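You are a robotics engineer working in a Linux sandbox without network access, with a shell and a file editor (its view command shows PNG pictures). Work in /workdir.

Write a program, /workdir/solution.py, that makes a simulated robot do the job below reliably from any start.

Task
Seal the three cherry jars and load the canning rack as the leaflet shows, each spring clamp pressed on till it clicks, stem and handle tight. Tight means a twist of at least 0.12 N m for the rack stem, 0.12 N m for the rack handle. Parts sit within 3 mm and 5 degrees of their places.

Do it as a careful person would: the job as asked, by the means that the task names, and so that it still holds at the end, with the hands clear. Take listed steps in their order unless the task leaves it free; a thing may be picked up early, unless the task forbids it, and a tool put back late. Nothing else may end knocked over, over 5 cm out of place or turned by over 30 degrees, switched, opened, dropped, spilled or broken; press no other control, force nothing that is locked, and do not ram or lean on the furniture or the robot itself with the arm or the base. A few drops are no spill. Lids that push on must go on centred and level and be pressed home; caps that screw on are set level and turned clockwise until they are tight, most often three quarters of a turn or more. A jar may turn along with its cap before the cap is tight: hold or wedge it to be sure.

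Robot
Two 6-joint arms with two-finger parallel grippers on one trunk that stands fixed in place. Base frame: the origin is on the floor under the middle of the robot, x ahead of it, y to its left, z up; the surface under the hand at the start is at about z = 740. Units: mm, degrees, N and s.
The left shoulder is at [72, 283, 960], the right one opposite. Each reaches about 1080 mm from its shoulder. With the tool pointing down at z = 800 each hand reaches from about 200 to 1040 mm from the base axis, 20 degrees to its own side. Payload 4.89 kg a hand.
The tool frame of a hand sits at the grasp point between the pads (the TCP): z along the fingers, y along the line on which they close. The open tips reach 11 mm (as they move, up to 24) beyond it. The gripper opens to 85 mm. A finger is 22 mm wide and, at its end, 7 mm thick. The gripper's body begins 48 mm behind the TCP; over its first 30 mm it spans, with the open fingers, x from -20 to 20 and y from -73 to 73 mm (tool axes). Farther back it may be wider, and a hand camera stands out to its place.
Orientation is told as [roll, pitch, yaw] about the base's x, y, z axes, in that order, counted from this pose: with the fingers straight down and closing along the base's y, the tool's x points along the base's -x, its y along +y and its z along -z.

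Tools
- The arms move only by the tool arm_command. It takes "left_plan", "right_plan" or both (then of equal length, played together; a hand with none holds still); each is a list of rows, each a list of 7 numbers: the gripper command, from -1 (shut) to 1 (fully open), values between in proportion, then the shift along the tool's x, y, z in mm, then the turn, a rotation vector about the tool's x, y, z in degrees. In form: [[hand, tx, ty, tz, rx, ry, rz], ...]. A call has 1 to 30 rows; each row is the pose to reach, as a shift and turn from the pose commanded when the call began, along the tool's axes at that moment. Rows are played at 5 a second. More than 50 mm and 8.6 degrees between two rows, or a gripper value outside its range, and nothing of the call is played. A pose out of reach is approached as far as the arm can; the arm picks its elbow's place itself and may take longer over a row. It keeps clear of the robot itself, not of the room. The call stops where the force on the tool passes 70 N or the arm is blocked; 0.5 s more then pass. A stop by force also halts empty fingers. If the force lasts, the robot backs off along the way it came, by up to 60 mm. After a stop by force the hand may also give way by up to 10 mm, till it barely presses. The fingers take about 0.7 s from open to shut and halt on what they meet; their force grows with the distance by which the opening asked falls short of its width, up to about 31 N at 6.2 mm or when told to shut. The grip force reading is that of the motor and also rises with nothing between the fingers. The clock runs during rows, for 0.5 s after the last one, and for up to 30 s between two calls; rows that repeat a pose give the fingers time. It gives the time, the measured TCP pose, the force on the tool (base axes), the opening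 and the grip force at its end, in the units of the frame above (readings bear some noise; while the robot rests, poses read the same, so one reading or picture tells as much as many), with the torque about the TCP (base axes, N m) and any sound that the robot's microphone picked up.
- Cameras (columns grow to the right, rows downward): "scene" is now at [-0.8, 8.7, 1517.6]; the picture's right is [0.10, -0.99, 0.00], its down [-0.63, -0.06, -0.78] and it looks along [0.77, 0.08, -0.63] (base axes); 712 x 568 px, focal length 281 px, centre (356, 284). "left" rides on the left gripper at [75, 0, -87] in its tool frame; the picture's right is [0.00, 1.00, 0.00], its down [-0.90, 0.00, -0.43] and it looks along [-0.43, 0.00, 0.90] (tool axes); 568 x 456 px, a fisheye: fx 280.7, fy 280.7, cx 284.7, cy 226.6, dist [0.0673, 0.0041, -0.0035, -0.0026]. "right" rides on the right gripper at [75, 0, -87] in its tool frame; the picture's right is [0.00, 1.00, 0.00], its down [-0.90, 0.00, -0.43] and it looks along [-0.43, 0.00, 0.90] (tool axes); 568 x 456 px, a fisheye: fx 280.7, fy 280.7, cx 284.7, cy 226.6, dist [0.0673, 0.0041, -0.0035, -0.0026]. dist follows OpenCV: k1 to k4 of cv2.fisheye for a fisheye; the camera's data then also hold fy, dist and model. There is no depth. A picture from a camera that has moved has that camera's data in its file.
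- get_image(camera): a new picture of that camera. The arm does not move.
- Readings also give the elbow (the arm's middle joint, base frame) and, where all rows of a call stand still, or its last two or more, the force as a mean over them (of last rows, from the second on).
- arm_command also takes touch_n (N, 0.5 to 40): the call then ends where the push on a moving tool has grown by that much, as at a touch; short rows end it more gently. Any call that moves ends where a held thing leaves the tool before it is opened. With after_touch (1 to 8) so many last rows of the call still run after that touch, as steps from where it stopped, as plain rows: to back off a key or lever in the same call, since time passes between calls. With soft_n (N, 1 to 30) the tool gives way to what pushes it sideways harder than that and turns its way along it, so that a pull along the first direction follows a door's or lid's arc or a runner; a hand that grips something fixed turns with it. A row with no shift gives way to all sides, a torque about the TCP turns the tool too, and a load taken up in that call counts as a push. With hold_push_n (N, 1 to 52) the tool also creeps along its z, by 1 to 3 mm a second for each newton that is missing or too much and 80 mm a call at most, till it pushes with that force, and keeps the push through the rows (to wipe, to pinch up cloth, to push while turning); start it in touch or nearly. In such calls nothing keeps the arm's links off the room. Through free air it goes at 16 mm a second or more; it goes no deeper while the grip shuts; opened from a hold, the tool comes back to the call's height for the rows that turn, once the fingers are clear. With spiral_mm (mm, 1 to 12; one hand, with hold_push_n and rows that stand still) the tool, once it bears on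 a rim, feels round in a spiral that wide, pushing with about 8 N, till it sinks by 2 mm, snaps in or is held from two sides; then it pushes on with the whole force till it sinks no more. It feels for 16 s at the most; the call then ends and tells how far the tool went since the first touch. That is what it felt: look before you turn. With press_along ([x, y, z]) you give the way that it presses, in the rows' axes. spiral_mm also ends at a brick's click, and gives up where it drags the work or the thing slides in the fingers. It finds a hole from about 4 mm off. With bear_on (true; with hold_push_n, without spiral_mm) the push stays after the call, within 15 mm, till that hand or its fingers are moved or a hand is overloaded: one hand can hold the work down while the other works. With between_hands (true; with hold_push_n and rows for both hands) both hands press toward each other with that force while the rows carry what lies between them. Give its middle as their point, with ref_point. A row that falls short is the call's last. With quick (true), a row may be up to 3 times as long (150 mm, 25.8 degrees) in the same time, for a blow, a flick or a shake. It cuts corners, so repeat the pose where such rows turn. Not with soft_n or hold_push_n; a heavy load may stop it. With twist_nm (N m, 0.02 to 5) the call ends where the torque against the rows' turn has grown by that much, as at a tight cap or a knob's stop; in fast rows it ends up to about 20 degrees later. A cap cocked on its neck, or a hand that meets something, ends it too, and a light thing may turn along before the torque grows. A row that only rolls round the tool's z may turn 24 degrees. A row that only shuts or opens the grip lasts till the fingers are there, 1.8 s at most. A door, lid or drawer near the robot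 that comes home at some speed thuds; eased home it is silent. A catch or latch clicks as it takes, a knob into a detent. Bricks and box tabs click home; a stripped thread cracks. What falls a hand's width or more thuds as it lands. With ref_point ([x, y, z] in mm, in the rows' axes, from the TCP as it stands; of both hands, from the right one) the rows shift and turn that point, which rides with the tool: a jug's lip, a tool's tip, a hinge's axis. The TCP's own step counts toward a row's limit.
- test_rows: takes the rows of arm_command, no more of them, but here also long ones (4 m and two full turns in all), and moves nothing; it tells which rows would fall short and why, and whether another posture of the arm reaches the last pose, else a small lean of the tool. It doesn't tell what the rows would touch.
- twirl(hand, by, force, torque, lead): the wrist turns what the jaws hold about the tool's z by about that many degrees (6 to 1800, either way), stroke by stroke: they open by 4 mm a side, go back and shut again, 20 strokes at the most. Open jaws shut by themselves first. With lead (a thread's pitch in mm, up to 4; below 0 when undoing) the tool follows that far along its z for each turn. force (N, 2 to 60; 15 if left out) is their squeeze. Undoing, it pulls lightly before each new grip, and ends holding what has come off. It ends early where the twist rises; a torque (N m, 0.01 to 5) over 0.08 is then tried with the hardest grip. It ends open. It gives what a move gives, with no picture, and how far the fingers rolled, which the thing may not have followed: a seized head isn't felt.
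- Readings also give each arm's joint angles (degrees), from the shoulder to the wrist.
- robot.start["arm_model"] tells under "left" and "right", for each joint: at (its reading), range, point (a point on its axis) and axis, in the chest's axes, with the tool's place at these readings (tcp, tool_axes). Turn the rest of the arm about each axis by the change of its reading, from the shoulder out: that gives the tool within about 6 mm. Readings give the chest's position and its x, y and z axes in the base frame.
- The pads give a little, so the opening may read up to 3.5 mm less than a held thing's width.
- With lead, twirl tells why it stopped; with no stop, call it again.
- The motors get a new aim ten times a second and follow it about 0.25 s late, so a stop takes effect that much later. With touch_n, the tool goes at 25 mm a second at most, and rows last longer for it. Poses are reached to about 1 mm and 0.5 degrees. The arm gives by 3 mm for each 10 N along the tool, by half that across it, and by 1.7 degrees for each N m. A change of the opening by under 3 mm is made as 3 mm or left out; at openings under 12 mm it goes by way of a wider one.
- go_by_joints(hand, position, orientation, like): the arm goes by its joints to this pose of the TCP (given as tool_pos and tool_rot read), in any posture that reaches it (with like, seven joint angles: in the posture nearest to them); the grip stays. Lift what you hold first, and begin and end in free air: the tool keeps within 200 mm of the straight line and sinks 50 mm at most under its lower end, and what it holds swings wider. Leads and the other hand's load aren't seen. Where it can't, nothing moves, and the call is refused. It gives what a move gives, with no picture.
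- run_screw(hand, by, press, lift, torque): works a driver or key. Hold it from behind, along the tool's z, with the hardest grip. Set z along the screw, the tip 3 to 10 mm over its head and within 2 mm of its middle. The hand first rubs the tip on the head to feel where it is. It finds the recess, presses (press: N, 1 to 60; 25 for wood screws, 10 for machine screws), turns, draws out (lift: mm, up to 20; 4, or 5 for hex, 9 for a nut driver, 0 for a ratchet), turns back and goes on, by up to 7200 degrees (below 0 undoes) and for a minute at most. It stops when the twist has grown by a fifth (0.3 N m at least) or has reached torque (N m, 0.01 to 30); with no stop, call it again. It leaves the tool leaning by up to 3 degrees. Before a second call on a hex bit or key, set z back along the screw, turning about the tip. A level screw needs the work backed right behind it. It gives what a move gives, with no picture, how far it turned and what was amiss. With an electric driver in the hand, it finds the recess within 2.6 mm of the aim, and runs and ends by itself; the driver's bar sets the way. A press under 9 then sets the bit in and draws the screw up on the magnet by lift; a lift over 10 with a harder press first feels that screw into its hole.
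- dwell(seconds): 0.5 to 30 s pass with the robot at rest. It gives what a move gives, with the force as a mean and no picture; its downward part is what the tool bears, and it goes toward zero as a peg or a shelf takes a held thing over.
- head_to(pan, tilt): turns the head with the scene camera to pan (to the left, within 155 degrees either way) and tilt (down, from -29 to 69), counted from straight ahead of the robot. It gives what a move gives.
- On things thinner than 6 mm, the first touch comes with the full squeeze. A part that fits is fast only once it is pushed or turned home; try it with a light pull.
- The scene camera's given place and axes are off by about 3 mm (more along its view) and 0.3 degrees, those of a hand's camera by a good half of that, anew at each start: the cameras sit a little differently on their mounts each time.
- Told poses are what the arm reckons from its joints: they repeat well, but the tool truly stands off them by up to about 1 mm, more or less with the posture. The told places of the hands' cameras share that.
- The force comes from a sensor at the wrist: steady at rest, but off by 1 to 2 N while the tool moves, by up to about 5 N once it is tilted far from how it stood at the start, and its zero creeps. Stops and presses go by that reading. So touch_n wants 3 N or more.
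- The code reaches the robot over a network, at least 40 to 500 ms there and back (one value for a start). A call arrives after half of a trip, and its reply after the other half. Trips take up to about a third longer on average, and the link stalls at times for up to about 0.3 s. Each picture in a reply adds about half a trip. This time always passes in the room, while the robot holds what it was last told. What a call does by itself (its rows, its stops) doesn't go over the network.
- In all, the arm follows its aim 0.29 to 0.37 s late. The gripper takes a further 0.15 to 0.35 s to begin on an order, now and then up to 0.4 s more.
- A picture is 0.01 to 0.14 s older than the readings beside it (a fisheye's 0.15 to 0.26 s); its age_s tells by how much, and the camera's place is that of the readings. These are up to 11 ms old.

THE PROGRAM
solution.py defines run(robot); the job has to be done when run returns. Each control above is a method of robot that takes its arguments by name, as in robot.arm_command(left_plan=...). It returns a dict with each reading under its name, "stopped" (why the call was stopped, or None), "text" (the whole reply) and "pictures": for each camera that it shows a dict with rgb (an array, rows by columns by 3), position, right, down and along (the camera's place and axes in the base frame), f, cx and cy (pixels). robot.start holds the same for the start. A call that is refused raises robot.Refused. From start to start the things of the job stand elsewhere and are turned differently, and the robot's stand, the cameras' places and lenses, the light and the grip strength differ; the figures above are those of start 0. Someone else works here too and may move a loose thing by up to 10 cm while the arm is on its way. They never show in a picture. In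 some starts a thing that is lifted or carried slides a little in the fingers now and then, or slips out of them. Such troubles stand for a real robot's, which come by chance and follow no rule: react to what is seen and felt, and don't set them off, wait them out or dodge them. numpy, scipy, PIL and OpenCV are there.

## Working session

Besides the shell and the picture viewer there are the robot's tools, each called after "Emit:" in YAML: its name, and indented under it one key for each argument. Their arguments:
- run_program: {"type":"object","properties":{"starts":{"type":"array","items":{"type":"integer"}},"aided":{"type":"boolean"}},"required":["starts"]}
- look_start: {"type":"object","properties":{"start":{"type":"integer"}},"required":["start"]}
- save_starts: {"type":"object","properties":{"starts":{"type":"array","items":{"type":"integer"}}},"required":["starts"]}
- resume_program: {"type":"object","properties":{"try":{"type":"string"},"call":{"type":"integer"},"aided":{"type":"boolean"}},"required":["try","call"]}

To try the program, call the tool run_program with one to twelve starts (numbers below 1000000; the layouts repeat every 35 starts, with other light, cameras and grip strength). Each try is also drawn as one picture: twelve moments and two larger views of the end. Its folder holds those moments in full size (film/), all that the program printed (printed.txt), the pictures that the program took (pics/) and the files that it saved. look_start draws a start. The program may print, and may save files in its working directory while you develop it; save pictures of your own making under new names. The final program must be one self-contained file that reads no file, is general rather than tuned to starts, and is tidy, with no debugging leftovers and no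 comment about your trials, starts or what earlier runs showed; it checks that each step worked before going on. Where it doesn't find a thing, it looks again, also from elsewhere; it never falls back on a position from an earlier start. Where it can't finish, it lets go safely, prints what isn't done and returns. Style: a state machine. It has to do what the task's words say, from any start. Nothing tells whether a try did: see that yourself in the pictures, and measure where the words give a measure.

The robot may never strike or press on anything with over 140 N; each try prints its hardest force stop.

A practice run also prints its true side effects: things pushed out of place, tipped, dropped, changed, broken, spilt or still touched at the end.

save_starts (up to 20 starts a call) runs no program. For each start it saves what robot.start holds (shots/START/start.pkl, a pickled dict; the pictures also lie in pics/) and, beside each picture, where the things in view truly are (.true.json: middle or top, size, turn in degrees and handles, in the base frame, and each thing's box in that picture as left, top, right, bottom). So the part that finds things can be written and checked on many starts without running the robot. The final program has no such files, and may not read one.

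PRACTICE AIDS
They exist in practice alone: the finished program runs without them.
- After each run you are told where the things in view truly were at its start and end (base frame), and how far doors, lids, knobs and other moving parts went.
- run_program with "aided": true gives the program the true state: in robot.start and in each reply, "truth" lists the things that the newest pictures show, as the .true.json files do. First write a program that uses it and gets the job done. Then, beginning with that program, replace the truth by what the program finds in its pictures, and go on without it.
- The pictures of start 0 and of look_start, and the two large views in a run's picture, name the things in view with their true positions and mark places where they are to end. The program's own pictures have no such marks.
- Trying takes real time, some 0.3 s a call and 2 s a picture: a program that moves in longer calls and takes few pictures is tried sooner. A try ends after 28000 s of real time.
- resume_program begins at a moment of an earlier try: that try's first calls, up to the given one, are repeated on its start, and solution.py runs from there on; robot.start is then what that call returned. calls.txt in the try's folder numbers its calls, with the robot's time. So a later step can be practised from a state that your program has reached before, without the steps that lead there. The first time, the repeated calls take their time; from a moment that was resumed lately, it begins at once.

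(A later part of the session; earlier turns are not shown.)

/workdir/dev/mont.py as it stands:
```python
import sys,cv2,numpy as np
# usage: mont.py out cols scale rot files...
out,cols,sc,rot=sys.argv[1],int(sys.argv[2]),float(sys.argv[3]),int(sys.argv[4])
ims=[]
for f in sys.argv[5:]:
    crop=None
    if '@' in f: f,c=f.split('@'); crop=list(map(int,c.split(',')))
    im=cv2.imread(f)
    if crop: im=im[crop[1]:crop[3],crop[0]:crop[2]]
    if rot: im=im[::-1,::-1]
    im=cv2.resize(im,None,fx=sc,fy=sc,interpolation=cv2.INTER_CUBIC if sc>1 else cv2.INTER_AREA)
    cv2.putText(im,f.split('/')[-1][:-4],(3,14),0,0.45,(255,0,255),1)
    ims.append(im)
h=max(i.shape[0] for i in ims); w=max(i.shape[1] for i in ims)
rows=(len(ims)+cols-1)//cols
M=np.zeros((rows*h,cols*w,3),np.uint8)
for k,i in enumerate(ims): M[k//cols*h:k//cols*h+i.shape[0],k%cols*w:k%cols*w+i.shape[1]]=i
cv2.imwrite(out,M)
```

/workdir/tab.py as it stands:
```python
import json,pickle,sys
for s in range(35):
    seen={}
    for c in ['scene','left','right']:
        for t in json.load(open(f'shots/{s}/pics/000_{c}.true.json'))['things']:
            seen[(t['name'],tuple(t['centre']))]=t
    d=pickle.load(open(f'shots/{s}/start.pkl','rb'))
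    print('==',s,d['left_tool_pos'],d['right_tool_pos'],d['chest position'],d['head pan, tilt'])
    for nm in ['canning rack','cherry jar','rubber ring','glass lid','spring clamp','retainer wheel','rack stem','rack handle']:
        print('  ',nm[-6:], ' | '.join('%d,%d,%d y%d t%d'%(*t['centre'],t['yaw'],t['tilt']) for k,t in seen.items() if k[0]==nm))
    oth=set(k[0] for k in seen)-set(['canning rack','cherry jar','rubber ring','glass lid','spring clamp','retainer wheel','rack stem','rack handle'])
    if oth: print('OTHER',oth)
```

```bash
cd /workdir; python3 tab.py; cat shots/0/pics/000_scene.true.json | head -c 2500
```

```text
== 0 [636.5, 336.1, 1023.3] [541.2, -293.5, 1022.3] [0.0, -0.1, 960.0] [5.8, 39.1]
   g rack 864,11,752 y154 t0
   ry jar 754,498,767 y176 t88 | 875,390,785 y-90 t0 | 1011,426,785 y-114 t0
   r ring 771,305,757 y-180 t0 | 871,305,757 y-180 t0 | 971,305,757 y-180 t0
   ss lid 786,190,753 y-147 t0 | 875,217,753 y-90 t0 | 955,214,753 y-18 t0
    clamp 756,-211,768 y-88 t0 | 950,-409,755 y94 t90 | 1001,-414,754 y-71 t91
    wheel 793,-338,754 y-88 t0
   k stem 966,-205,802 y-88 t0
   handle 938,-260,764 y24 t0
== 1 [563.3, 285.3, 1029.4] [654.2, -293.9, 1034.5] [0.0, -0.1, 959.9] [-4.8, 38.5]
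   g rack 781,13,752 y-106 t0
   ry jar 678,419,785 y79 t0 | 788,390,785 y38 t0 | 950,493,767 y7 t88
   r ring 721,305,757 y180 t0 | 821,305,757 y180 t0 | 921,305,757 y180 t0
   ss lid 725,217,753 y-90 t0 | 825,217,753 y-90 t0 | 910,212,753 y51 t0
    clamp 706,-231,755 y3 t90 | 959,-344,755 y116 t90 | 836,-146,751 y133 t91
    wheel 742,-336,754 y-63 t0
   k stem 925,-210,802 y-90 t0
   handle 875,-288,764 y-20 t0
== 2 [538.4, 156.5, 1060.6] [537.1, -258.0, 1068.2] [-0.1, 0.0, 959.9] [-1.9, 44.0]
   g rack 834,-64,752 y-98 t0
   ry jar 737,145,785 y176 t0 | 822,377,785 y-90 t0 | 990,365,782 y-40 t15
   r ring 721,255,757 y180 t0 | 821,255,757 y180 t0 | 921,255,757 y180 t0
   ss lid 596,302,745 y-84 t0 | 825,167,753 y-90 t0 | 925,114,751 y170 t12
    clamp 756,-258,755 y-106 t90 | 840,-354,755 y160 t90 | 979,-350,754 y-138 t81
    wheel 701,-388,754 y-96 t0
   k stem 925,-260,802 y-90 t0
   handle 932,-457,764 y-5 t0
== 3 [612.3, 236.1, 1069.2] [664.1, -293.0, 1042.9] [-0.1, -0.1, 960.1] [-1.9, 45.1]
   g rack 838,-50,752 y-72 t0
   ry jar 584,364,777 y-172 t0 | 848,337,785 y-171 t0 | 960,344,785 y50 t0
   r ring 721,255,757 y180 t0 | 821,255,757 y180 t0 | 921,255,757 y180 t0
   ss lid 725,167,753 y-90 t0 | 811,129,753 y62 t0 | 928,130,753 y-13 t0
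    clamp 639,-318,747 y168 t90 | 799,-279,766 y102 t0 | 925,-313,755 y158 t90
    wheel 723,-449,754 y106 t0
   k stem 925,-260,802 y-90 t0
   handle 911,-209,764 y4 t0
== 4 [596.3, 291.1, 982.6] [525.2, -195.7, 1048.9] [-0.0, 0.0, 959.9] [12.0, 34.7]
   g rack 826,13,752 y11 t0
   ry jar 531,371,777 y87 t0 | 806,416,785 y27 t0 | 925,390,785 y-90 t0
   r ring 721,305,757 y180 t0 | 821,305,757 y180 t0 | 921,305,757 y180 t0
   ss lid 734,187,753 y-37 t0 | 828,183,753 y-27 t0 | 925,217,753 y-90 t0
    clamp 697,-176,755 y-159 t90 | 770,-210,768 y-90 t0 | 982,-320,752 y92 t109
    wheel 754,-329,754 y89 t0
   k stem 925,-210,802 y-90 t0
   handle 955,-431,757 y-159 t60
== 5 [617.0, 385.0, 1083.1] [560.8, -218.6, 1033.6] [-0.1, -0.0, 960.1] [11.2, 40.5]
   g rack 885,99,752 y4 t0
   ry jar 618,464,777 y-130 t0 | 845,534,785 y-72 t0 | 1038,514,782 y-93 t16
   r ring 771,405,757 y180 t0 | 871,405,757 y180 t0 | 971,405,757 y180 t0
   ss lid 775,317,753 y-90 t0 | 887,280,753 y-116 t0 | 975,317,753 y-90 t0
    clamp 803,-156,755 y1 t90 | 919,-183,755 y-60 t90 | 831,-55,754 y127 t91
    wheel 764,-276,754 y135 t0
   k stem 975,-110,802 y-90 t0
   handle 988,-306,764 y131 t0
== 6 [573.6, 282.4, 1015.7] [549.8, -260.1, 1016.4] [0.1, 0.0, 960.0] [5.2, 43.5]
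   g rack 827,24,752 y-98 t0
   ry jar 700,451,785 y-128 t0 | 823,431,785 y-90 t0 | 960,469,785 y3 t0
   r ring 719,346,757 y180 t0 | 819,346,757 y180 t0 | 919,346,757 y180 t0
   ss lid 723,258,753 y-90 t0 | 809,231,753 y-149 t0 | 907,221,753 y54 t0
    clamp 715,-160,768 y-90 t0 | 770,-160,768 y-90 t0 | 910,-225,755 y-29 t90
    wheel 764,-345,754 y81 t0
   k stem 925,-160,802 y-90 t0
   handle 912,-317,764 y31 t0
== 7 [509.0, 234.0, 1063.7] [597.0, -183.8, 1070.3] [0.0, -0.2, 960.1] [1.8, 43.5]
   g rack 776,59,752 y81 t0
   ry jar 691,468,785 y115 t0 | 791,468,785 y25 t0 | 892,429,785 y-94 t0
   r ring 721,355,757 y180 t0 | 821,355,757 y180 t0 | 921,355,757 y180 t0
   ss lid 730,238,753 y-141 t0 | 820,230,753 y160 t0 | 921,220,752 y167 t15
    clamp 698,-93,755 y19 t90 | 867,-195,755 y81 t90 | 884,-103,755 y34 t90
    wheel 701,-328,754 y-130 t0
   k stem 916,-158,802 y-98 t0
   handle 931,-301,764 y-145 t0
== 8 [533.9, 288.3, 1038.2] [625.0, -225.1, 1026.7] [0.1, 0.1, 960.2] [6.2, 47.4]
   g rack 822,42,752 y77 t0
   ry jar 597,390,777 y-46 t0 | 789,443,785 y78 t0 | 964,469,785 y-112 t0
   r ring 721,355,757 y180 t0 | 821,355,757 y180 t0 | 921,355,757 y180 t0
   ss lid 623,477,745 y-96 t0 | 810,215,751 y-144 t13 | 933,228,753 y119 t0
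    clamp 714,-128,755 y146 t90 | 856,-349,755 y-104 t90 | 863,-235,755 y96 t90
    wheel 700,-330,754 y97 t0
   k stem 925,-160,802 y-90 t0
   handle 883,-107,764 y-167 t0
== 9 [663.3, 307.5, 1083.0] [563.3, -281.2, 1012.4] [-0.1, 0.1, 960.1] [-2.6, 41.8]
   g rack 840,-40,752 y-166 t0
   ry jar 712,344,785 y-74 t0 | 810,372,785 y-111 t0 | 918,402,781 y66 t14
   r ring 721,255,757 y180 t0 | 821,255,757 y180 t0 | 921,255,757 y180 t0
   ss lid 725,167,753 y-90 t0 | 825,167,753 y-90 t0 | 918,145,753 y63 t0
    clamp 710,-208,768 y-53 t5 | 946,-365,755 y127 t90 | 819,-205,755 y179 t90
    wheel 735,-372,754 y27 t0
   k stem 917,-243,802 y-91 t0
   handle 962,-297,764 y-67 t0
== 10 [616.7, 275.3, 1087.0] [623.4, -197.8, 1041.7] [-0.1, 0.1, 960.1] [1.3, 44.5]
   g rack 785,-1,752 y-60 t0
   ry jar 597,362,777 y123 t0 | 807,497,767 y-3 t88 | 893,495,767 y10 t88
   r ring 721,305,757 y180 t0 | 821,305,757 y180 t0 | 921,305,757 y180 t0
   ss lid 725,217,753 y-90 t0 | 825,217,753 y-90 t0 | 925,217,753 y-90 t0
    clamp 706,-207,768 y86 t0 | 858,-211,755 y92 t90 | 919,-387,755 y-27 t90
    wheel 732,-392,754 y-81 t0
   k stem 925,-210,802 y-90 t0
   handle 870,-293,764 y70 t0
== 11 [494.2, 264.5, 1065.5] [542.2, -141.8, 1031.0] [-0.1, -0.2, 959.9] [8.6, 43.3]
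   g rack 816,100,752 y9 t0
   ry jar 588,449,777 y-150 t0 | 858,487,785 y83 t0 | 983,525,785 y-97 t0
   r ring 771,405,757 y180 t0 | 871,405,757 y180 t0 | 971,405,757 y180 t0
   ss lid 775,317,753 y-90 t0 | 875,317,753 y-90 t0 | 975,317,753 y-90 t0
    clamp 747,-136,755 y172 t90 | 1011,-190,755 y144 t90 | 954,-293,755 y178 t90
    wheel 812,-222,754 y-91 t0
   k stem 973,-94,802 y-91 t0
   handle 924,-230,764 y-112 t0
== 12 [674.7, 302.9, 1014.0] [522.4, -203.0, 1007.0] [-0.1, 0.1, 960.1] [3.6, 43.5]
   g rack 844,69,752 y-94 t0
   ry jar 708,479,785 y78 t0 | 825,440,785 y-90 t0 | 951,448,785 y58 t0
   r ring 721,355,757 y180 t0 | 821,355,757 y180 t0 | 921,355,757 y180 t0
   ss lid 725,267,753 y-90 t0 | 825,267,753 y-90 t0 | 925,267,753 y-90 t0
    clamp 756,-264,755 y4 t90 | 918,-231,755 y176 t90 | 872,-109,755 y-57 t90
    wheel 726,-357,754 y-81 t7
   k stem 923,-154,802 y-92 t0
   handle 916,-354,764 y-82 t0
== 13 [523.1, 387.4, 1057.2] [614.2, -195.8, 1043.0] [-0.2, 0.1, 959.9] [1.7, 46.2]
   g rack 793,112,752 y9 t0
   ry jar 507,379,777 y-164 t0 | 783,509,785 y2 t0 | 911,529,785 y54 t0
   r ring 721,405,757 y180 t0 | 821,405,757 y180 t0 | 921,405,757 y180 t0
   ss lid 749,308,753 y-180 t0 | 825,317,753 y-90 t0 | 898,320,753 y-92 t0
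    clamp 727,-194,755 y-75 t90 | 828,-139,755 y-17 t90 | 872,-51,753 y122 t91
    wheel 748,-324,753 y174 t7
   k stem 925,-110,802 y-90 t0
   handle 876,-220,764 y174 t0
== 14 [512.4, 227.1, 1021.1] [522.0, -205.0, 1052.6] [-0.3, 0.0, 959.9] [1.7, 43.3]
   g rack 813,69,752 y-81 t0
   ry jar 733,456,785 y90 t0 | 825,440,785 y-90 t0 | 944,481,785 y111 t0
   r ring 721,355,757 y180 t0 | 821,355,757 y180 t0 | 921,355,757 y180 t0
   ss lid 745,230,753 y-163 t0 | 825,267,753 y-90 t0 | 925,267,753 y-90 t0
    clamp 725,-203,755 y40 t90 | 773,-112,755 y169 t90 | 978,-333,754 y176 t91
    wheel 702,-360,754 y-165 t0
   k stem 925,-160,802 y-90 t0
   handle 845,-336,764 y-157 t0
== 15 [632.4, 429.3, 992.8] [654.6, -165.9, 996.6] [0.1, 0.0, 960.1] [9.3, 46.0]
   g rack 816,164,752 y-92 t0
   ry jar 558,513,777 y-66 t0 | 815,558,785 y90 t0 | 902,543,785 y-99 t0
   r ring 671,455,757 y180 t0 | 771,455,757 y180 t0 | 871,455,757 y180 t0
   ss lid 691,323,753 y-26 t17 | 775,367,753 y-90 t0 | 875,367,753 y-90 t0
    clamp 685,2,753 y180 t111 | 818,-31,755 y69 t90 | 773,-117,755 y32 t90
    wheel 697,-248,754 y-58 t0
   k stem 875,-60,802 y-90 t0
   handle 842,-215,764 y135 t0
== 16 [566.7, 308.3, 990.1] [535.0, -277.5, 1043.9] [0.1, 0.2, 959.9] [0.3, 38.2]
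   g rack 818,-10,752 y-22 t0
   ry jar 727,422,785 y-105 t0 | 825,390,785 y-90 t0 | 925,390,785 y-90 t0
   r ring 721,305,757 y180 t0 | 821,305,757 y180 t0 | 921,305,757 y180 t0
   ss lid 740,172,753 y-37 t16 | 825,217,753 y-90 t0 | 938,209,753 y12 t0
    clamp 715,-210,768 y-90 t0 | 770,-210,768 y-90 t0 | 954,-347,755 y16 t90
    wheel 717,-401,754 y31 t0
   k stem 925,-210,802 y-90 t0
   handle 987,-290,757 y-112 t61
== 17 [630.1, 426.5, 1033.3] [551.3, -101.6, 1071.4] [0.0, -0.1, 960.1] [6.2, 38.7]
   g rack 738,173,752 y-158 t0
   ry jar 658,575,785 y-91 t0 | 775,540,785 y-90 t0 | 986,567,767 y-92 t88
   r ring 671,455,757 y180 t0 | 771,455,757 y180 t0 | 871,455,757 y180 t0
   ss lid 501,505,745 y170 t0 | 772,377,753 y108 t0 | 885,377,753 y-14 t0
    clamp 671,-19,755 y146 t90 | 811,-69,755 y-96 t90 | 929,-133,753 y91 t112
    wheel 659,-232,754 y-27 t0
   k stem 875,-60,802 y-90 t0
   handle 828,-195,764 y109 t0
== 18 [719.6, 301.9, 994.6] [609.5, -217.2, 1033.3] [-0.0, -0.0, 960.1] [3.1, 43.6]
   g rack 820,55,752 y100 t0
   ry jar 703,435,785 y132 t0 | 791,431,785 y-82 t0 | 891,416,785 y-57 t0
   r ring 717,334,757 y-179 t0 | 817,336,757 y-179 t0 | 917,338,757 y-179 t0
   ss lid 740,220,753 y44 t0 | 839,252,753 y168 t0 | 923,250,753 y-89 t0
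    clamp 709,-151,768 y-92 t0 | 928,-125,755 y-12 t90 | 910,-325,755 y-15 t90
    wheel 715,-285,754 y123 t0
   k stem 918,-159,802 y-92 t0
   handle 912,-214,764 y-151 t0
== 19 [515.6, 295.4, 1036.1] [542.2, -142.1, 1021.5] [0.1, 0.0, 959.9] [5.4, 43.9]
   g rack 806,57,752 y-94 t0
   ry jar 653,437,781 y-7 t11 | 831,460,785 y75 t0 | 949,446,785 y158 t0
   r ring 721,355,757 y180 t0 | 821,355,757 y180 t0 | 921,355,757 y180 t0
   ss lid 725,267,753 y-90 t0 | 822,245,753 y-173 t0 | 916,217,752 y-6 t13
    clamp 732,-98,753 y117 t91 | 819,-187,755 y-38 t90 | 826,-128,755 y164 t90
    wheel 731,-303,754 y-45 t0
   k stem 925,-160,802 y-90 t0
   handle 1052,-362,756 y-109 t180
== 20 [610.8, 477.0, 1045.7] [552.7, -93.2, 1037.2] [-0.1, -0.0, 960.0] [9.4, 50.6]
   g rack 770,143,752 y-113 t0
   ry jar 634,539,785 y127 t0 | 742,549,785 y0 t0 | 896,597,782 y-132 t15
   r ring 665,455,757 y179 t0 | 765,453,757 y179 t0 | 865,451,757 y179 t0
   ss lid 668,367,753 y-91 t0 | 749,331,753 y-174 t0 | 834,333,753 y-39 t0
    clamp 650,-82,768 y110 t9 | 759,-116,755 y7 t90 | 865,-132,755 y63 t90
    wheel 694,-251,754 y107 t0
   k stem 875,-60,802 y-90 t0
   handle 823,-62,764 y-3 t0
== 21 [396.4, 596.4, 1008.5] [514.2, -298.5, 1062.3] [0.1, -0.1, 959.8] [-2.9, 44.8]
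   g rack 799,-38,752 y101 t0
   ry jar 594,377,777 y-103 t0 | 834,364,785 y-31 t0 | 1035,357,767 y92 t88
   r ring 721,255,757 y-180 t0 | 821,255,757 y-180 t0 | 921,255,757 y-180 t0
   ss lid 736,126,753 y-4 t0 | 834,126,753 y22 t0 | 925,167,753 y-90 t0
    clamp 659,-310,751 y-143 t91 | 981,-300,751 y58 t91 | 873,-294,755 y53 t90
    wheel 730,-452,754 y162 t0
   k stem 925,-260,802 y-90 t0
   handle 868,-392,764 y103 t0
== 22 [556.1, 356.5, 1053.2] [552.1, -95.6, 985.9] [-0.3, -0.0, 960.1] [9.1, 47.2]
   g rack 720,134,752 y81 t0
   ry jar 459,480,777 y-44 t0 | 776,574,785 y75 t0 | 914,579,785 y-53 t0
   r ring 671,455,757 y180 t0 | 771,455,757 y180 t0 | 871,455,757 y180 t0
   ss lid 560,547,745 y-73 t0 | 793,317,752 y-27 t13 | 875,367,753 y-90 t0
    clamp 682,-11,755 y149 t90 | 853,-133,755 y167 t90 | 781,-122,755 y-100 t90
    wheel 685,-218,754 y171 t0
   k stem 875,-60,802 y-90 t0
   handle 784,-280,757 y-87 t59
== 23 [589.9, 304.9, 1056.6] [553.8, -87.6, 1068.7] [0.2, 0.1, 960.0] [5.2, 42.8]
   g rack 833,126,752 y-13 t0
   ry jar 714,503,785 y157 t0 | 825,490,785 y-90 t0 | 908,523,785 y-29 t0
   r ring 721,405,757 y180 t0 | 821,405,757 y180 t0 | 921,405,757 y180 t0
   ss lid 725,317,753 y-90 t0 | 825,317,753 y-90 t0 | 898,325,753 y171 t0
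    clamp 715,-87,755 y179 t90 | 840,-231,755 y27 t90 | 835,-302,755 y-8 t90
    wheel 716,-265,754 y177 t0
   k stem 925,-110,802 y-90 t0
   handle 882,-57,764 y-19 t0
== 24 [668.5, 396.8, 1062.8] [600.1, -175.4, 1060.9] [0.2, -0.0, 959.9] [1.6, 43.0]
   g rack 834,61,752 y-79 t0
   ry jar 726,483,785 y-31 t0 | 812,467,785 y-74 t0 | 973,503,781 y30 t14
   r ring 721,355,757 y180 t0 | 821,355,757 y180 t0 | 921,355,757 y180 t0
   ss lid 732,228,753 y45 t0 | 825,267,753 y-90 t0 | 925,267,753 y-90 t0
    clamp 761,-239,755 y36 t90 | 939,-271,755 y143 t90 | 879,-204,755 y-2 t90
    wheel 705,-347,754 y12 t0
   k stem 925,-160,802 y-90 t0
   handle 926,-84,757 y172 t60
== 25 [516.1, 294.5, 1050.1] [530.2, -180.9, 1017.4] [0.1, 0.2, 960.0] [3.0, 45.1]
   g rack 793,69,752 y17 t0
   ry jar 601,438,777 y-97 t0 | 795,453,785 y58 t0 | 944,468,785 y-179 t0
   r ring 721,355,757 y180 t0 | 821,355,757 y180 t0 | 921,355,757 y180 t0
   ss lid 725,267,753 y-90 t0 | 825,267,753 y-90 t0 | 925,267,753 y-90 t0
    clamp 717,-112,755 y9 t90 | 860,-215,755 y19 t90 | 871,-140,755 y93 t90
    wheel 733,-337,754 y-96 t0
   k stem 925,-160,802 y-90 t0
   handle 952,-450,756 y42 t180
== 26 [551.9, 377.4, 1061.8] [666.2, -192.8, 991.4] [0.0, 0.0, 960.1] [7.4, 45.3]
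   g rack 789,134,752 y-81 t0
   ry jar 659,527,785 y7 t0 | 748,543,785 y104 t0 | 869,550,785 y132 t0
   r ring 669,432,757 y180 t0 | 769,432,757 y180 t0 | 869,431,757 y180 t0
   ss lid 673,344,753 y-90 t0 | 777,324,753 y126 t0 | 873,343,753 y-90 t0
    clamp 593,-103,747 y-74 t90 | 720,-60,768 y-90 t0 | 789,-18,755 y-17 t90
    wheel 689,-249,754 y31 t0
   k stem 875,-60,802 y-90 t0
   handle 888,-233,764 y-35 t0
== 27 [518.1, 214.5, 1073.7] [518.6, -211.9, 1028.0] [0.2, 0.0, 960.0] [3.4, 48.1]
   g rack 881,47,752 y-95 t0
   ry jar 798,424,785 y8 t0 | 876,496,767 y-175 t88 | 967,423,785 y83 t0
   r ring 771,305,757 y180 t0 | 871,305,757 y180 t0 | 971,305,757 y180 t0
   ss lid 775,217,753 y-90 t0 | 875,217,753 y-90 t0 | 975,217,753 y-90 t0
    clamp 765,-210,768 y-90 t0 | 886,-274,755 y-116 t90 | 860,-147,754 y-63 t91
    wheel 771,-354,754 y157 t0
   k stem 975,-210,802 y-90 t0
   handle 968,-412,764 y-178 t0
== 28 [655.4, 338.7, 999.3] [515.2, -219.7, 1044.8] [0.0, -0.0, 959.9] [8.7, 41.3]
   g rack 800,79,752 y-90 t0
   ry jar 655,460,781 y-130 t12 | 851,502,781 y126 t15 | 990,448,782 y152 t15
   r ring 721,355,757 y180 t0 | 821,355,757 y180 t0 | 921,355,757 y180 t0
   ss lid 725,267,753 y-90 t0 | 800,240,753 y-93 t0 | 925,267,753 y-90 t0
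    clamp 704,-104,752 y-175 t97 | 820,-206,755 y150 t90 | 927,-240,755 y54 t90
    wheel 734,-308,754 y68 t0
   k stem 925,-160,802 y-90 t0
   handle 930,-333,764 y-30 t0
== 29 [556.3, 287.7, 1032.0] [554.7, -82.3, 991.5] [-0.1, 0.1, 959.9] [7.9, 39.7]
   g rack 869,172,752 y-169 t0
   ry jar 740,603,781 y71 t14 | 875,540,785 y-90 t0 | 1011,543,785 y90 t0
   r ring 771,455,757 y180 t0 | 871,455,757 y180 t0 | 971,455,757 y180 t0
   ss lid 775,367,753 y-90 t0 | 875,367,753 y-90 t0 | 975,367,753 y-90 t0
    clamp 754,-54,768 y-92 t0 | 884,-160,755 y69 t90 | 881,3,754 y78 t91
    wheel 767,-218,754 y-63 t0
   k stem 964,-60,802 y-92 t0
   handle 904,-258,764 y28 t0
== 30 [563.3, 338.7, 1025.5] [658.2, -294.8, 1024.6] [0.0, 0.0, 960.0] [9.0, 40.4]
   g rack 841,75,752 y-88 t0
   ry jar 544,426,777 y-165 t0 | 826,464,785 y120 t0 | 939,503,781 y-105 t14
   r ring 721,355,757 y180 t0 | 821,355,757 y180 t0 | 921,355,757 y180 t0
   ss lid 723,226,753 y-116 t0 | 825,267,753 y-90 t0 | 915,273,753 y-42 t0
    clamp 702,-99,754 y-82 t91 | 892,-335,755 y-169 t90 | 962,-162,755 y-90 t90
    wheel 714,-292,754 y-71 t0
   k stem 925,-160,802 y-90 t0
   handle 902,-220,764 y-34 t0
== 31 [537.9, 292.5, 1076.3] [562.0, -212.1, 1012.1] [0.1, -0.0, 959.9] [1.3, 30.8]
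   g rack 760,58,752 y-87 t0
   ry jar 744,461,785 y-41 t0 | 825,440,785 y-90 t0 | 987,493,782 y148 t16
   r ring 721,355,757 y180 t0 | 821,355,757 y180 t0 | 921,355,757 y180 t0
   ss lid 767,283,753 y174 t0 | 847,238,753 y-116 t0 | 933,232,753 y0 t0
    clamp 657,-216,753 y157 t91 | 905,-255,755 y-155 t90 | 806,-97,754 y84 t91
    wheel 722,-359,754 y-137 t0
   k stem 925,-160,802 y-90 t0
   handle 954,-347,764 y27 t0
== 32 [526.2, 298.3, 1052.8] [620.8, -192.3, 1013.8] [-0.0, 0.0, 959.8] [8.6, 43.9]
   g rack 790,148,752 y-122 t0
   ry jar 696,576,785 y36 t0 | 813,569,785 y88 t0 | 962,544,785 y-73 t0
   r ring 721,455,757 y180 t0 | 821,455,757 y180 t0 | 921,455,757 y180 t0
   ss lid 730,337,753 y39 t0 | 825,367,753 y-90 t0 | 925,367,753 y-90 t0
    clamp 648,-112,747 y-72 t90 | 902,-116,755 y-44 t90 | 802,-38,766 y84 t0
    wheel 756,-259,754 y35 t0
   k stem 925,-60,802 y-90 t0
   handle 952,-242,764 y163 t0
== 33 [514.6, 222.4, 1036.0] [628.1, -245.5, 1060.4] [-0.1, -0.1, 960.0] [5.1, 44.6]
   g rack 796,22,752 y145 t0
   ry jar 748,501,767 y1 t88 | 836,407,785 y-119 t0 | 952,411,785 y-30 t0
   r ring 721,305,757 y180 t0 | 821,305,757 y180 t0 | 921,305,757 y180 t0
   ss lid 725,217,753 y-90 t0 | 825,217,753 y-90 t0 | 925,217,753 y-90 t0
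    clamp 762,-231,755 y-175 t90 | 879,-357,755 y-63 t90 | 891,-242,755 y-29 t90
    wheel 733,-340,754 y-13 t0
   k stem 923,-186,802 y-91 t0
   handle 945,-330,764 y8 t0
== 34 [599.0, 306.7, 1003.5] [597.1, -183.1, 1014.1] [0.2, -0.2, 960.1] [3.0, 46.2]
   g rack 846,67,752 y-98 t0
   ry jar 529,274,777 y-100 t0 | 814,501,782 y-18 t16 | 930,551,767 y1 t88
   r ring 721,355,757 y180 t0 | 821,355,757 y180 t0 | 921,355,757 y180 t0
   ss lid 719,248,753 y-131 t0 | 817,252,753 y-7 t0 | 925,267,753 y-90 t0
    clamp 717,-111,754 y141 t81 | 825,-113,755 y2 t90 | 872,-238,755 y148 t90
    wheel 755,-334,754 y-85 t0
   k stem 925,-160,802 y-90 t0
   handle 936,-319,764 y-108 t0
{"time_s": 0.0, "things": [{"name": "canning rack", "centre": [864.0, 11.0, 752.0], "size": [190.0, 190.0, 24.0], "yaw": 154.0, "tilt": 0, "foot_top_z": [740.0, 764.0], "box": [354, 285, 401, 316]}, {"name": "cherry jar", "centre": [754.0, 498.0, 767.0], "size": [56.0, 56.0, 74.0], "yaw": 176.0, "tilt": 88, "foot_top_z": [727.0, 807.0], "box": [240, 298, 262, 313]}, {"name": "rubber ring", "centre": [771.0, 305.0, 757.0], "size": [64.0, 56.0, 2.0], "yaw": -180.0, "tilt": 0, "foot_top_z": [756.0, 758.0], "box": [294, 302, 309, 314]}, {"name": "glass lid", "centre": [786.0, 190.0, 753.0], "size": [56.0, 56.0, 11.0], "yaw": -147.0, "tilt": 0, "foot_top_z": [748.0, 759.0]}, {"name": "cherry jar", "centre": [875.0, 390.0, 785.0], "size": [56.0, 56.0, 74.0], "yaw": -90.0, "tilt": 0, "foot_top_z": [748.0, 821.0], "box": [280, 276, 294, 295]}, {"name": "rubber ring", "centre": [871.0, 305.0, 757.0], "size": [64.0, 56.0, 2.0], "yaw": -180.0, "tilt": 0, "foot_top_z": [756.0, 758.0], "box": [301, 287, 314, 297]}, {"name": "glass lid", "centre": [875.0, 217.0, 753.0], "size": [56.0, 56.0, 11.0], "yaw": -90.0, "tilt":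 0, "foot_top_z": [748.0, 759.0]}, {"name": "cherry jar", "centre": [1011.0, 426.0, 785.0], "size": [56.0, 56.0, 74.0], "yaw": -114.0, "tilt": 0, "foot_top_z": [748.0, 821.0], "box": [287, 260, 295, 274]}, {"name": "rubber ring", "centre": [971.0, 305.0, 757.0], "size": [64.0, 56.0, 2.0], "yaw": -180.0, "tilt": 0, "foot_top_z": [756.0, 758.0], "box": [307, 273, 319, 282]}, {"name": "glass lid", "centre": [955.0, 214.0, 753.0], "size": [56.0, 56.0, 11.0], "yaw": -18.0, "tilt": 0, "foot_top_z": [748.0, 759.0]}, {"name": "retainer wheel", "centre": [793.0, -338.0, 754.0], "size": [120.0, 120.0, 12.0], "yaw": -88.0, "tilt": 0, "foot_top_z": [748.0, 760.0], "box": [452, 307, 485, 330]}, {"name": "spring clamp", "centre": [756.0, -211.0, 768.0], "size": [67.0, 14.0, 36.0], "yaw": -88.0, "tilt": 0, "foot_top_z": [750.0, 786.0], "box": [427, 314, 446, 323]}, {"name": "spring clamp", "centre": [950.0, -409.0, 755.0], "size": [67.0, 14.0, 36.0], "yaw": 94.0, "tilt": 90, "foot_top_z": [748.0, 762.0]}, {"name": "spring clamp", "centre": [1001.0, -414.0, 754.0], "size": [67.0, 14.0, 36.0], "yaw": -71.0, "tilt": 91, "foot_top_z": [739.0, 768.0]}, {"name": "rack stem", "centre": [966.0, -205.0, 802.0], "size": [20.0, 23.0, 108.0], "yaw": -88.0, "tilt": 0, "foot_top_z": [748.0, 856.0], "box": [427, 266, 434, 286]}, {"name": "rack handle", "centre": [938.0, -260.0, 764.0],
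```

View /workdir/start0/pics/000_scene.png

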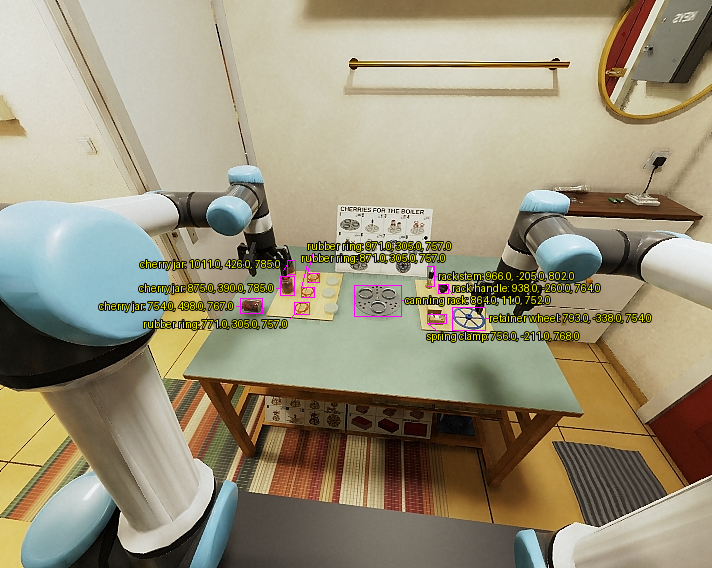

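```bash
cd /workdir; ls runs/004_start0/pics/*.png runs/005_start0/pics/*.png | xargs -n1 basename | tr '\n' ' '; python3 dev/mont.py v/a.png 3 1 0 $(ls runs/004_start0/pics/*.png | head -9); python3 dev/mont.py v/b.png 3 1 0 $(ls runs/005_start0/pics/*.png | head -12)
```

```text
000_left.png 000_right.png 000_scene.png 003_right.png 006_right.png 008_right.png 010_right.png 013_right.png 017_right.png 020_right.png 022_right.png 024_right.png 027_right.png 030_right.png 032_left.png 035_left.png 037_left.png 040_left.png 041_scene.png 000_left.png 000_right.png 000_scene.png 004_right.png 006_right.png 008_right.png 011_right.png 013_right.png 017_right.png 019_right.png 022_right.png 026_right.png 028_right.png 032_right.png 034_right.png 038_right.png 042_right.png 048_left.png 050_left.png 054_left.png 058_left.png 060_left.png 063_left.png 
```

View /workdir/v/a.png

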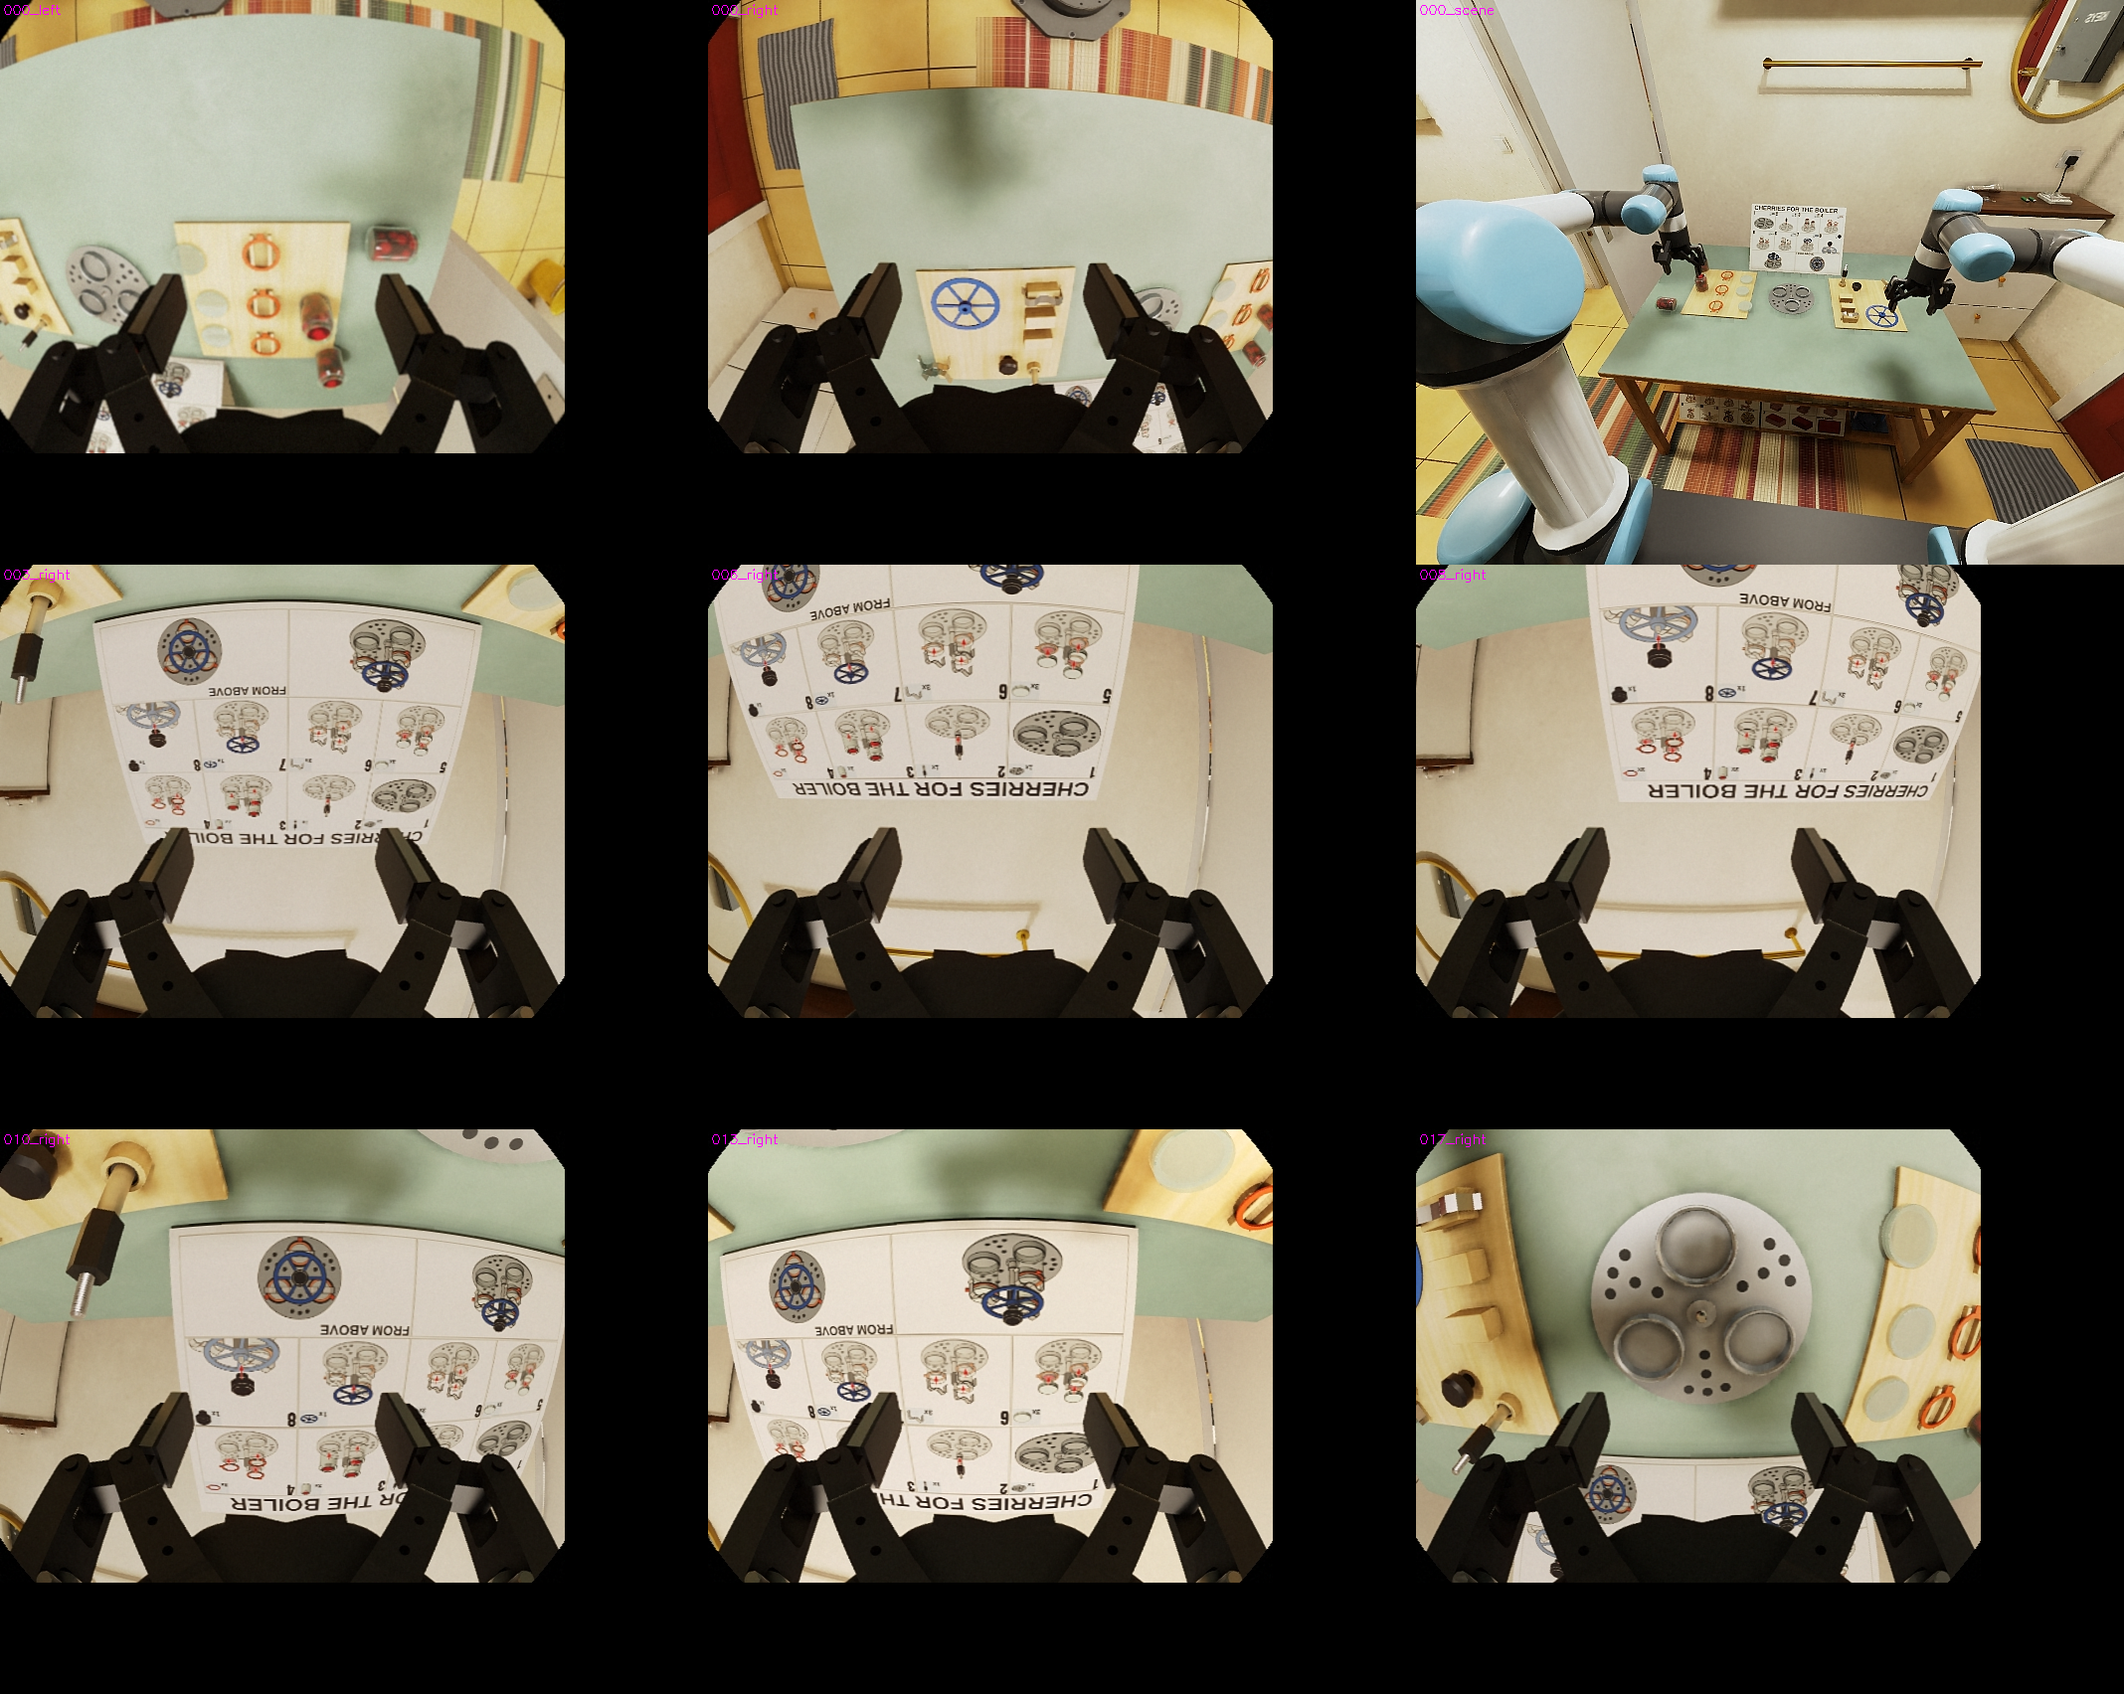

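View /workdir/v/b.png

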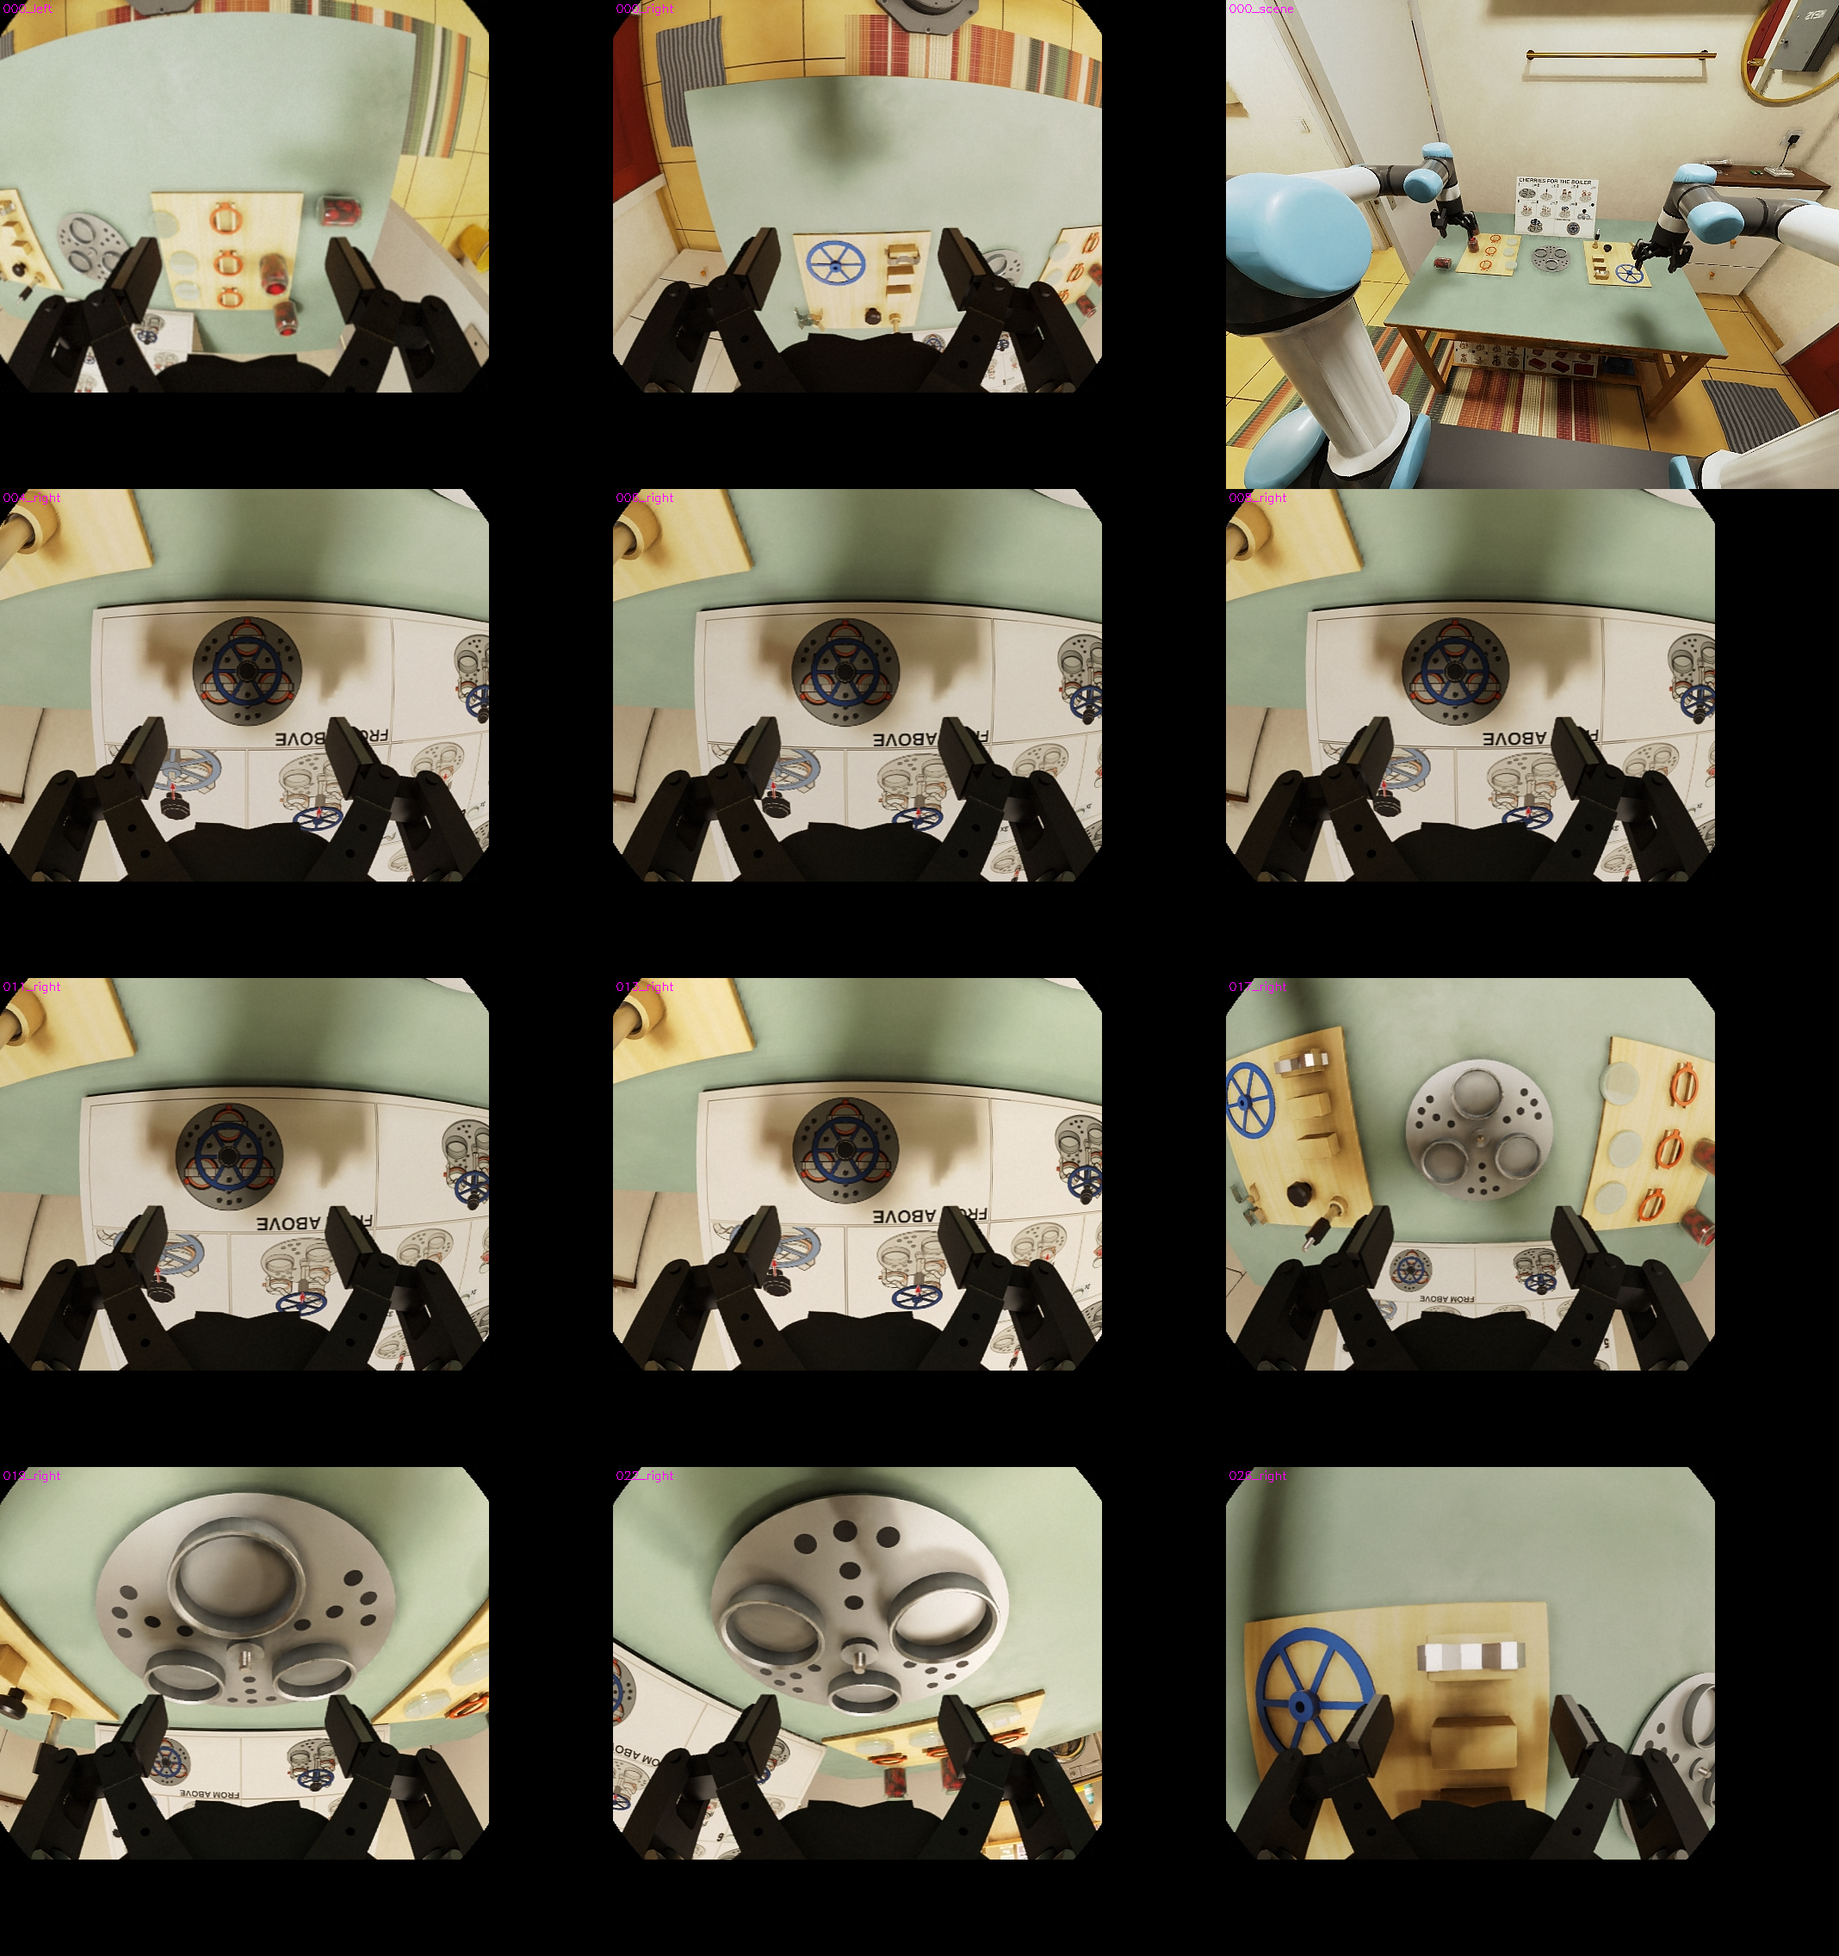

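```bash
cd /workdir; cd runs/005_start0/pics; python3 ../../../dev/mont.py ../../../v/a.png 3 0.9 0 028_right.png 032_right.png 034_right.png 038_right.png 042_right.png 048_left.png 054_left.png 058_left.png 063_left.png
```

```text
(no output)
```

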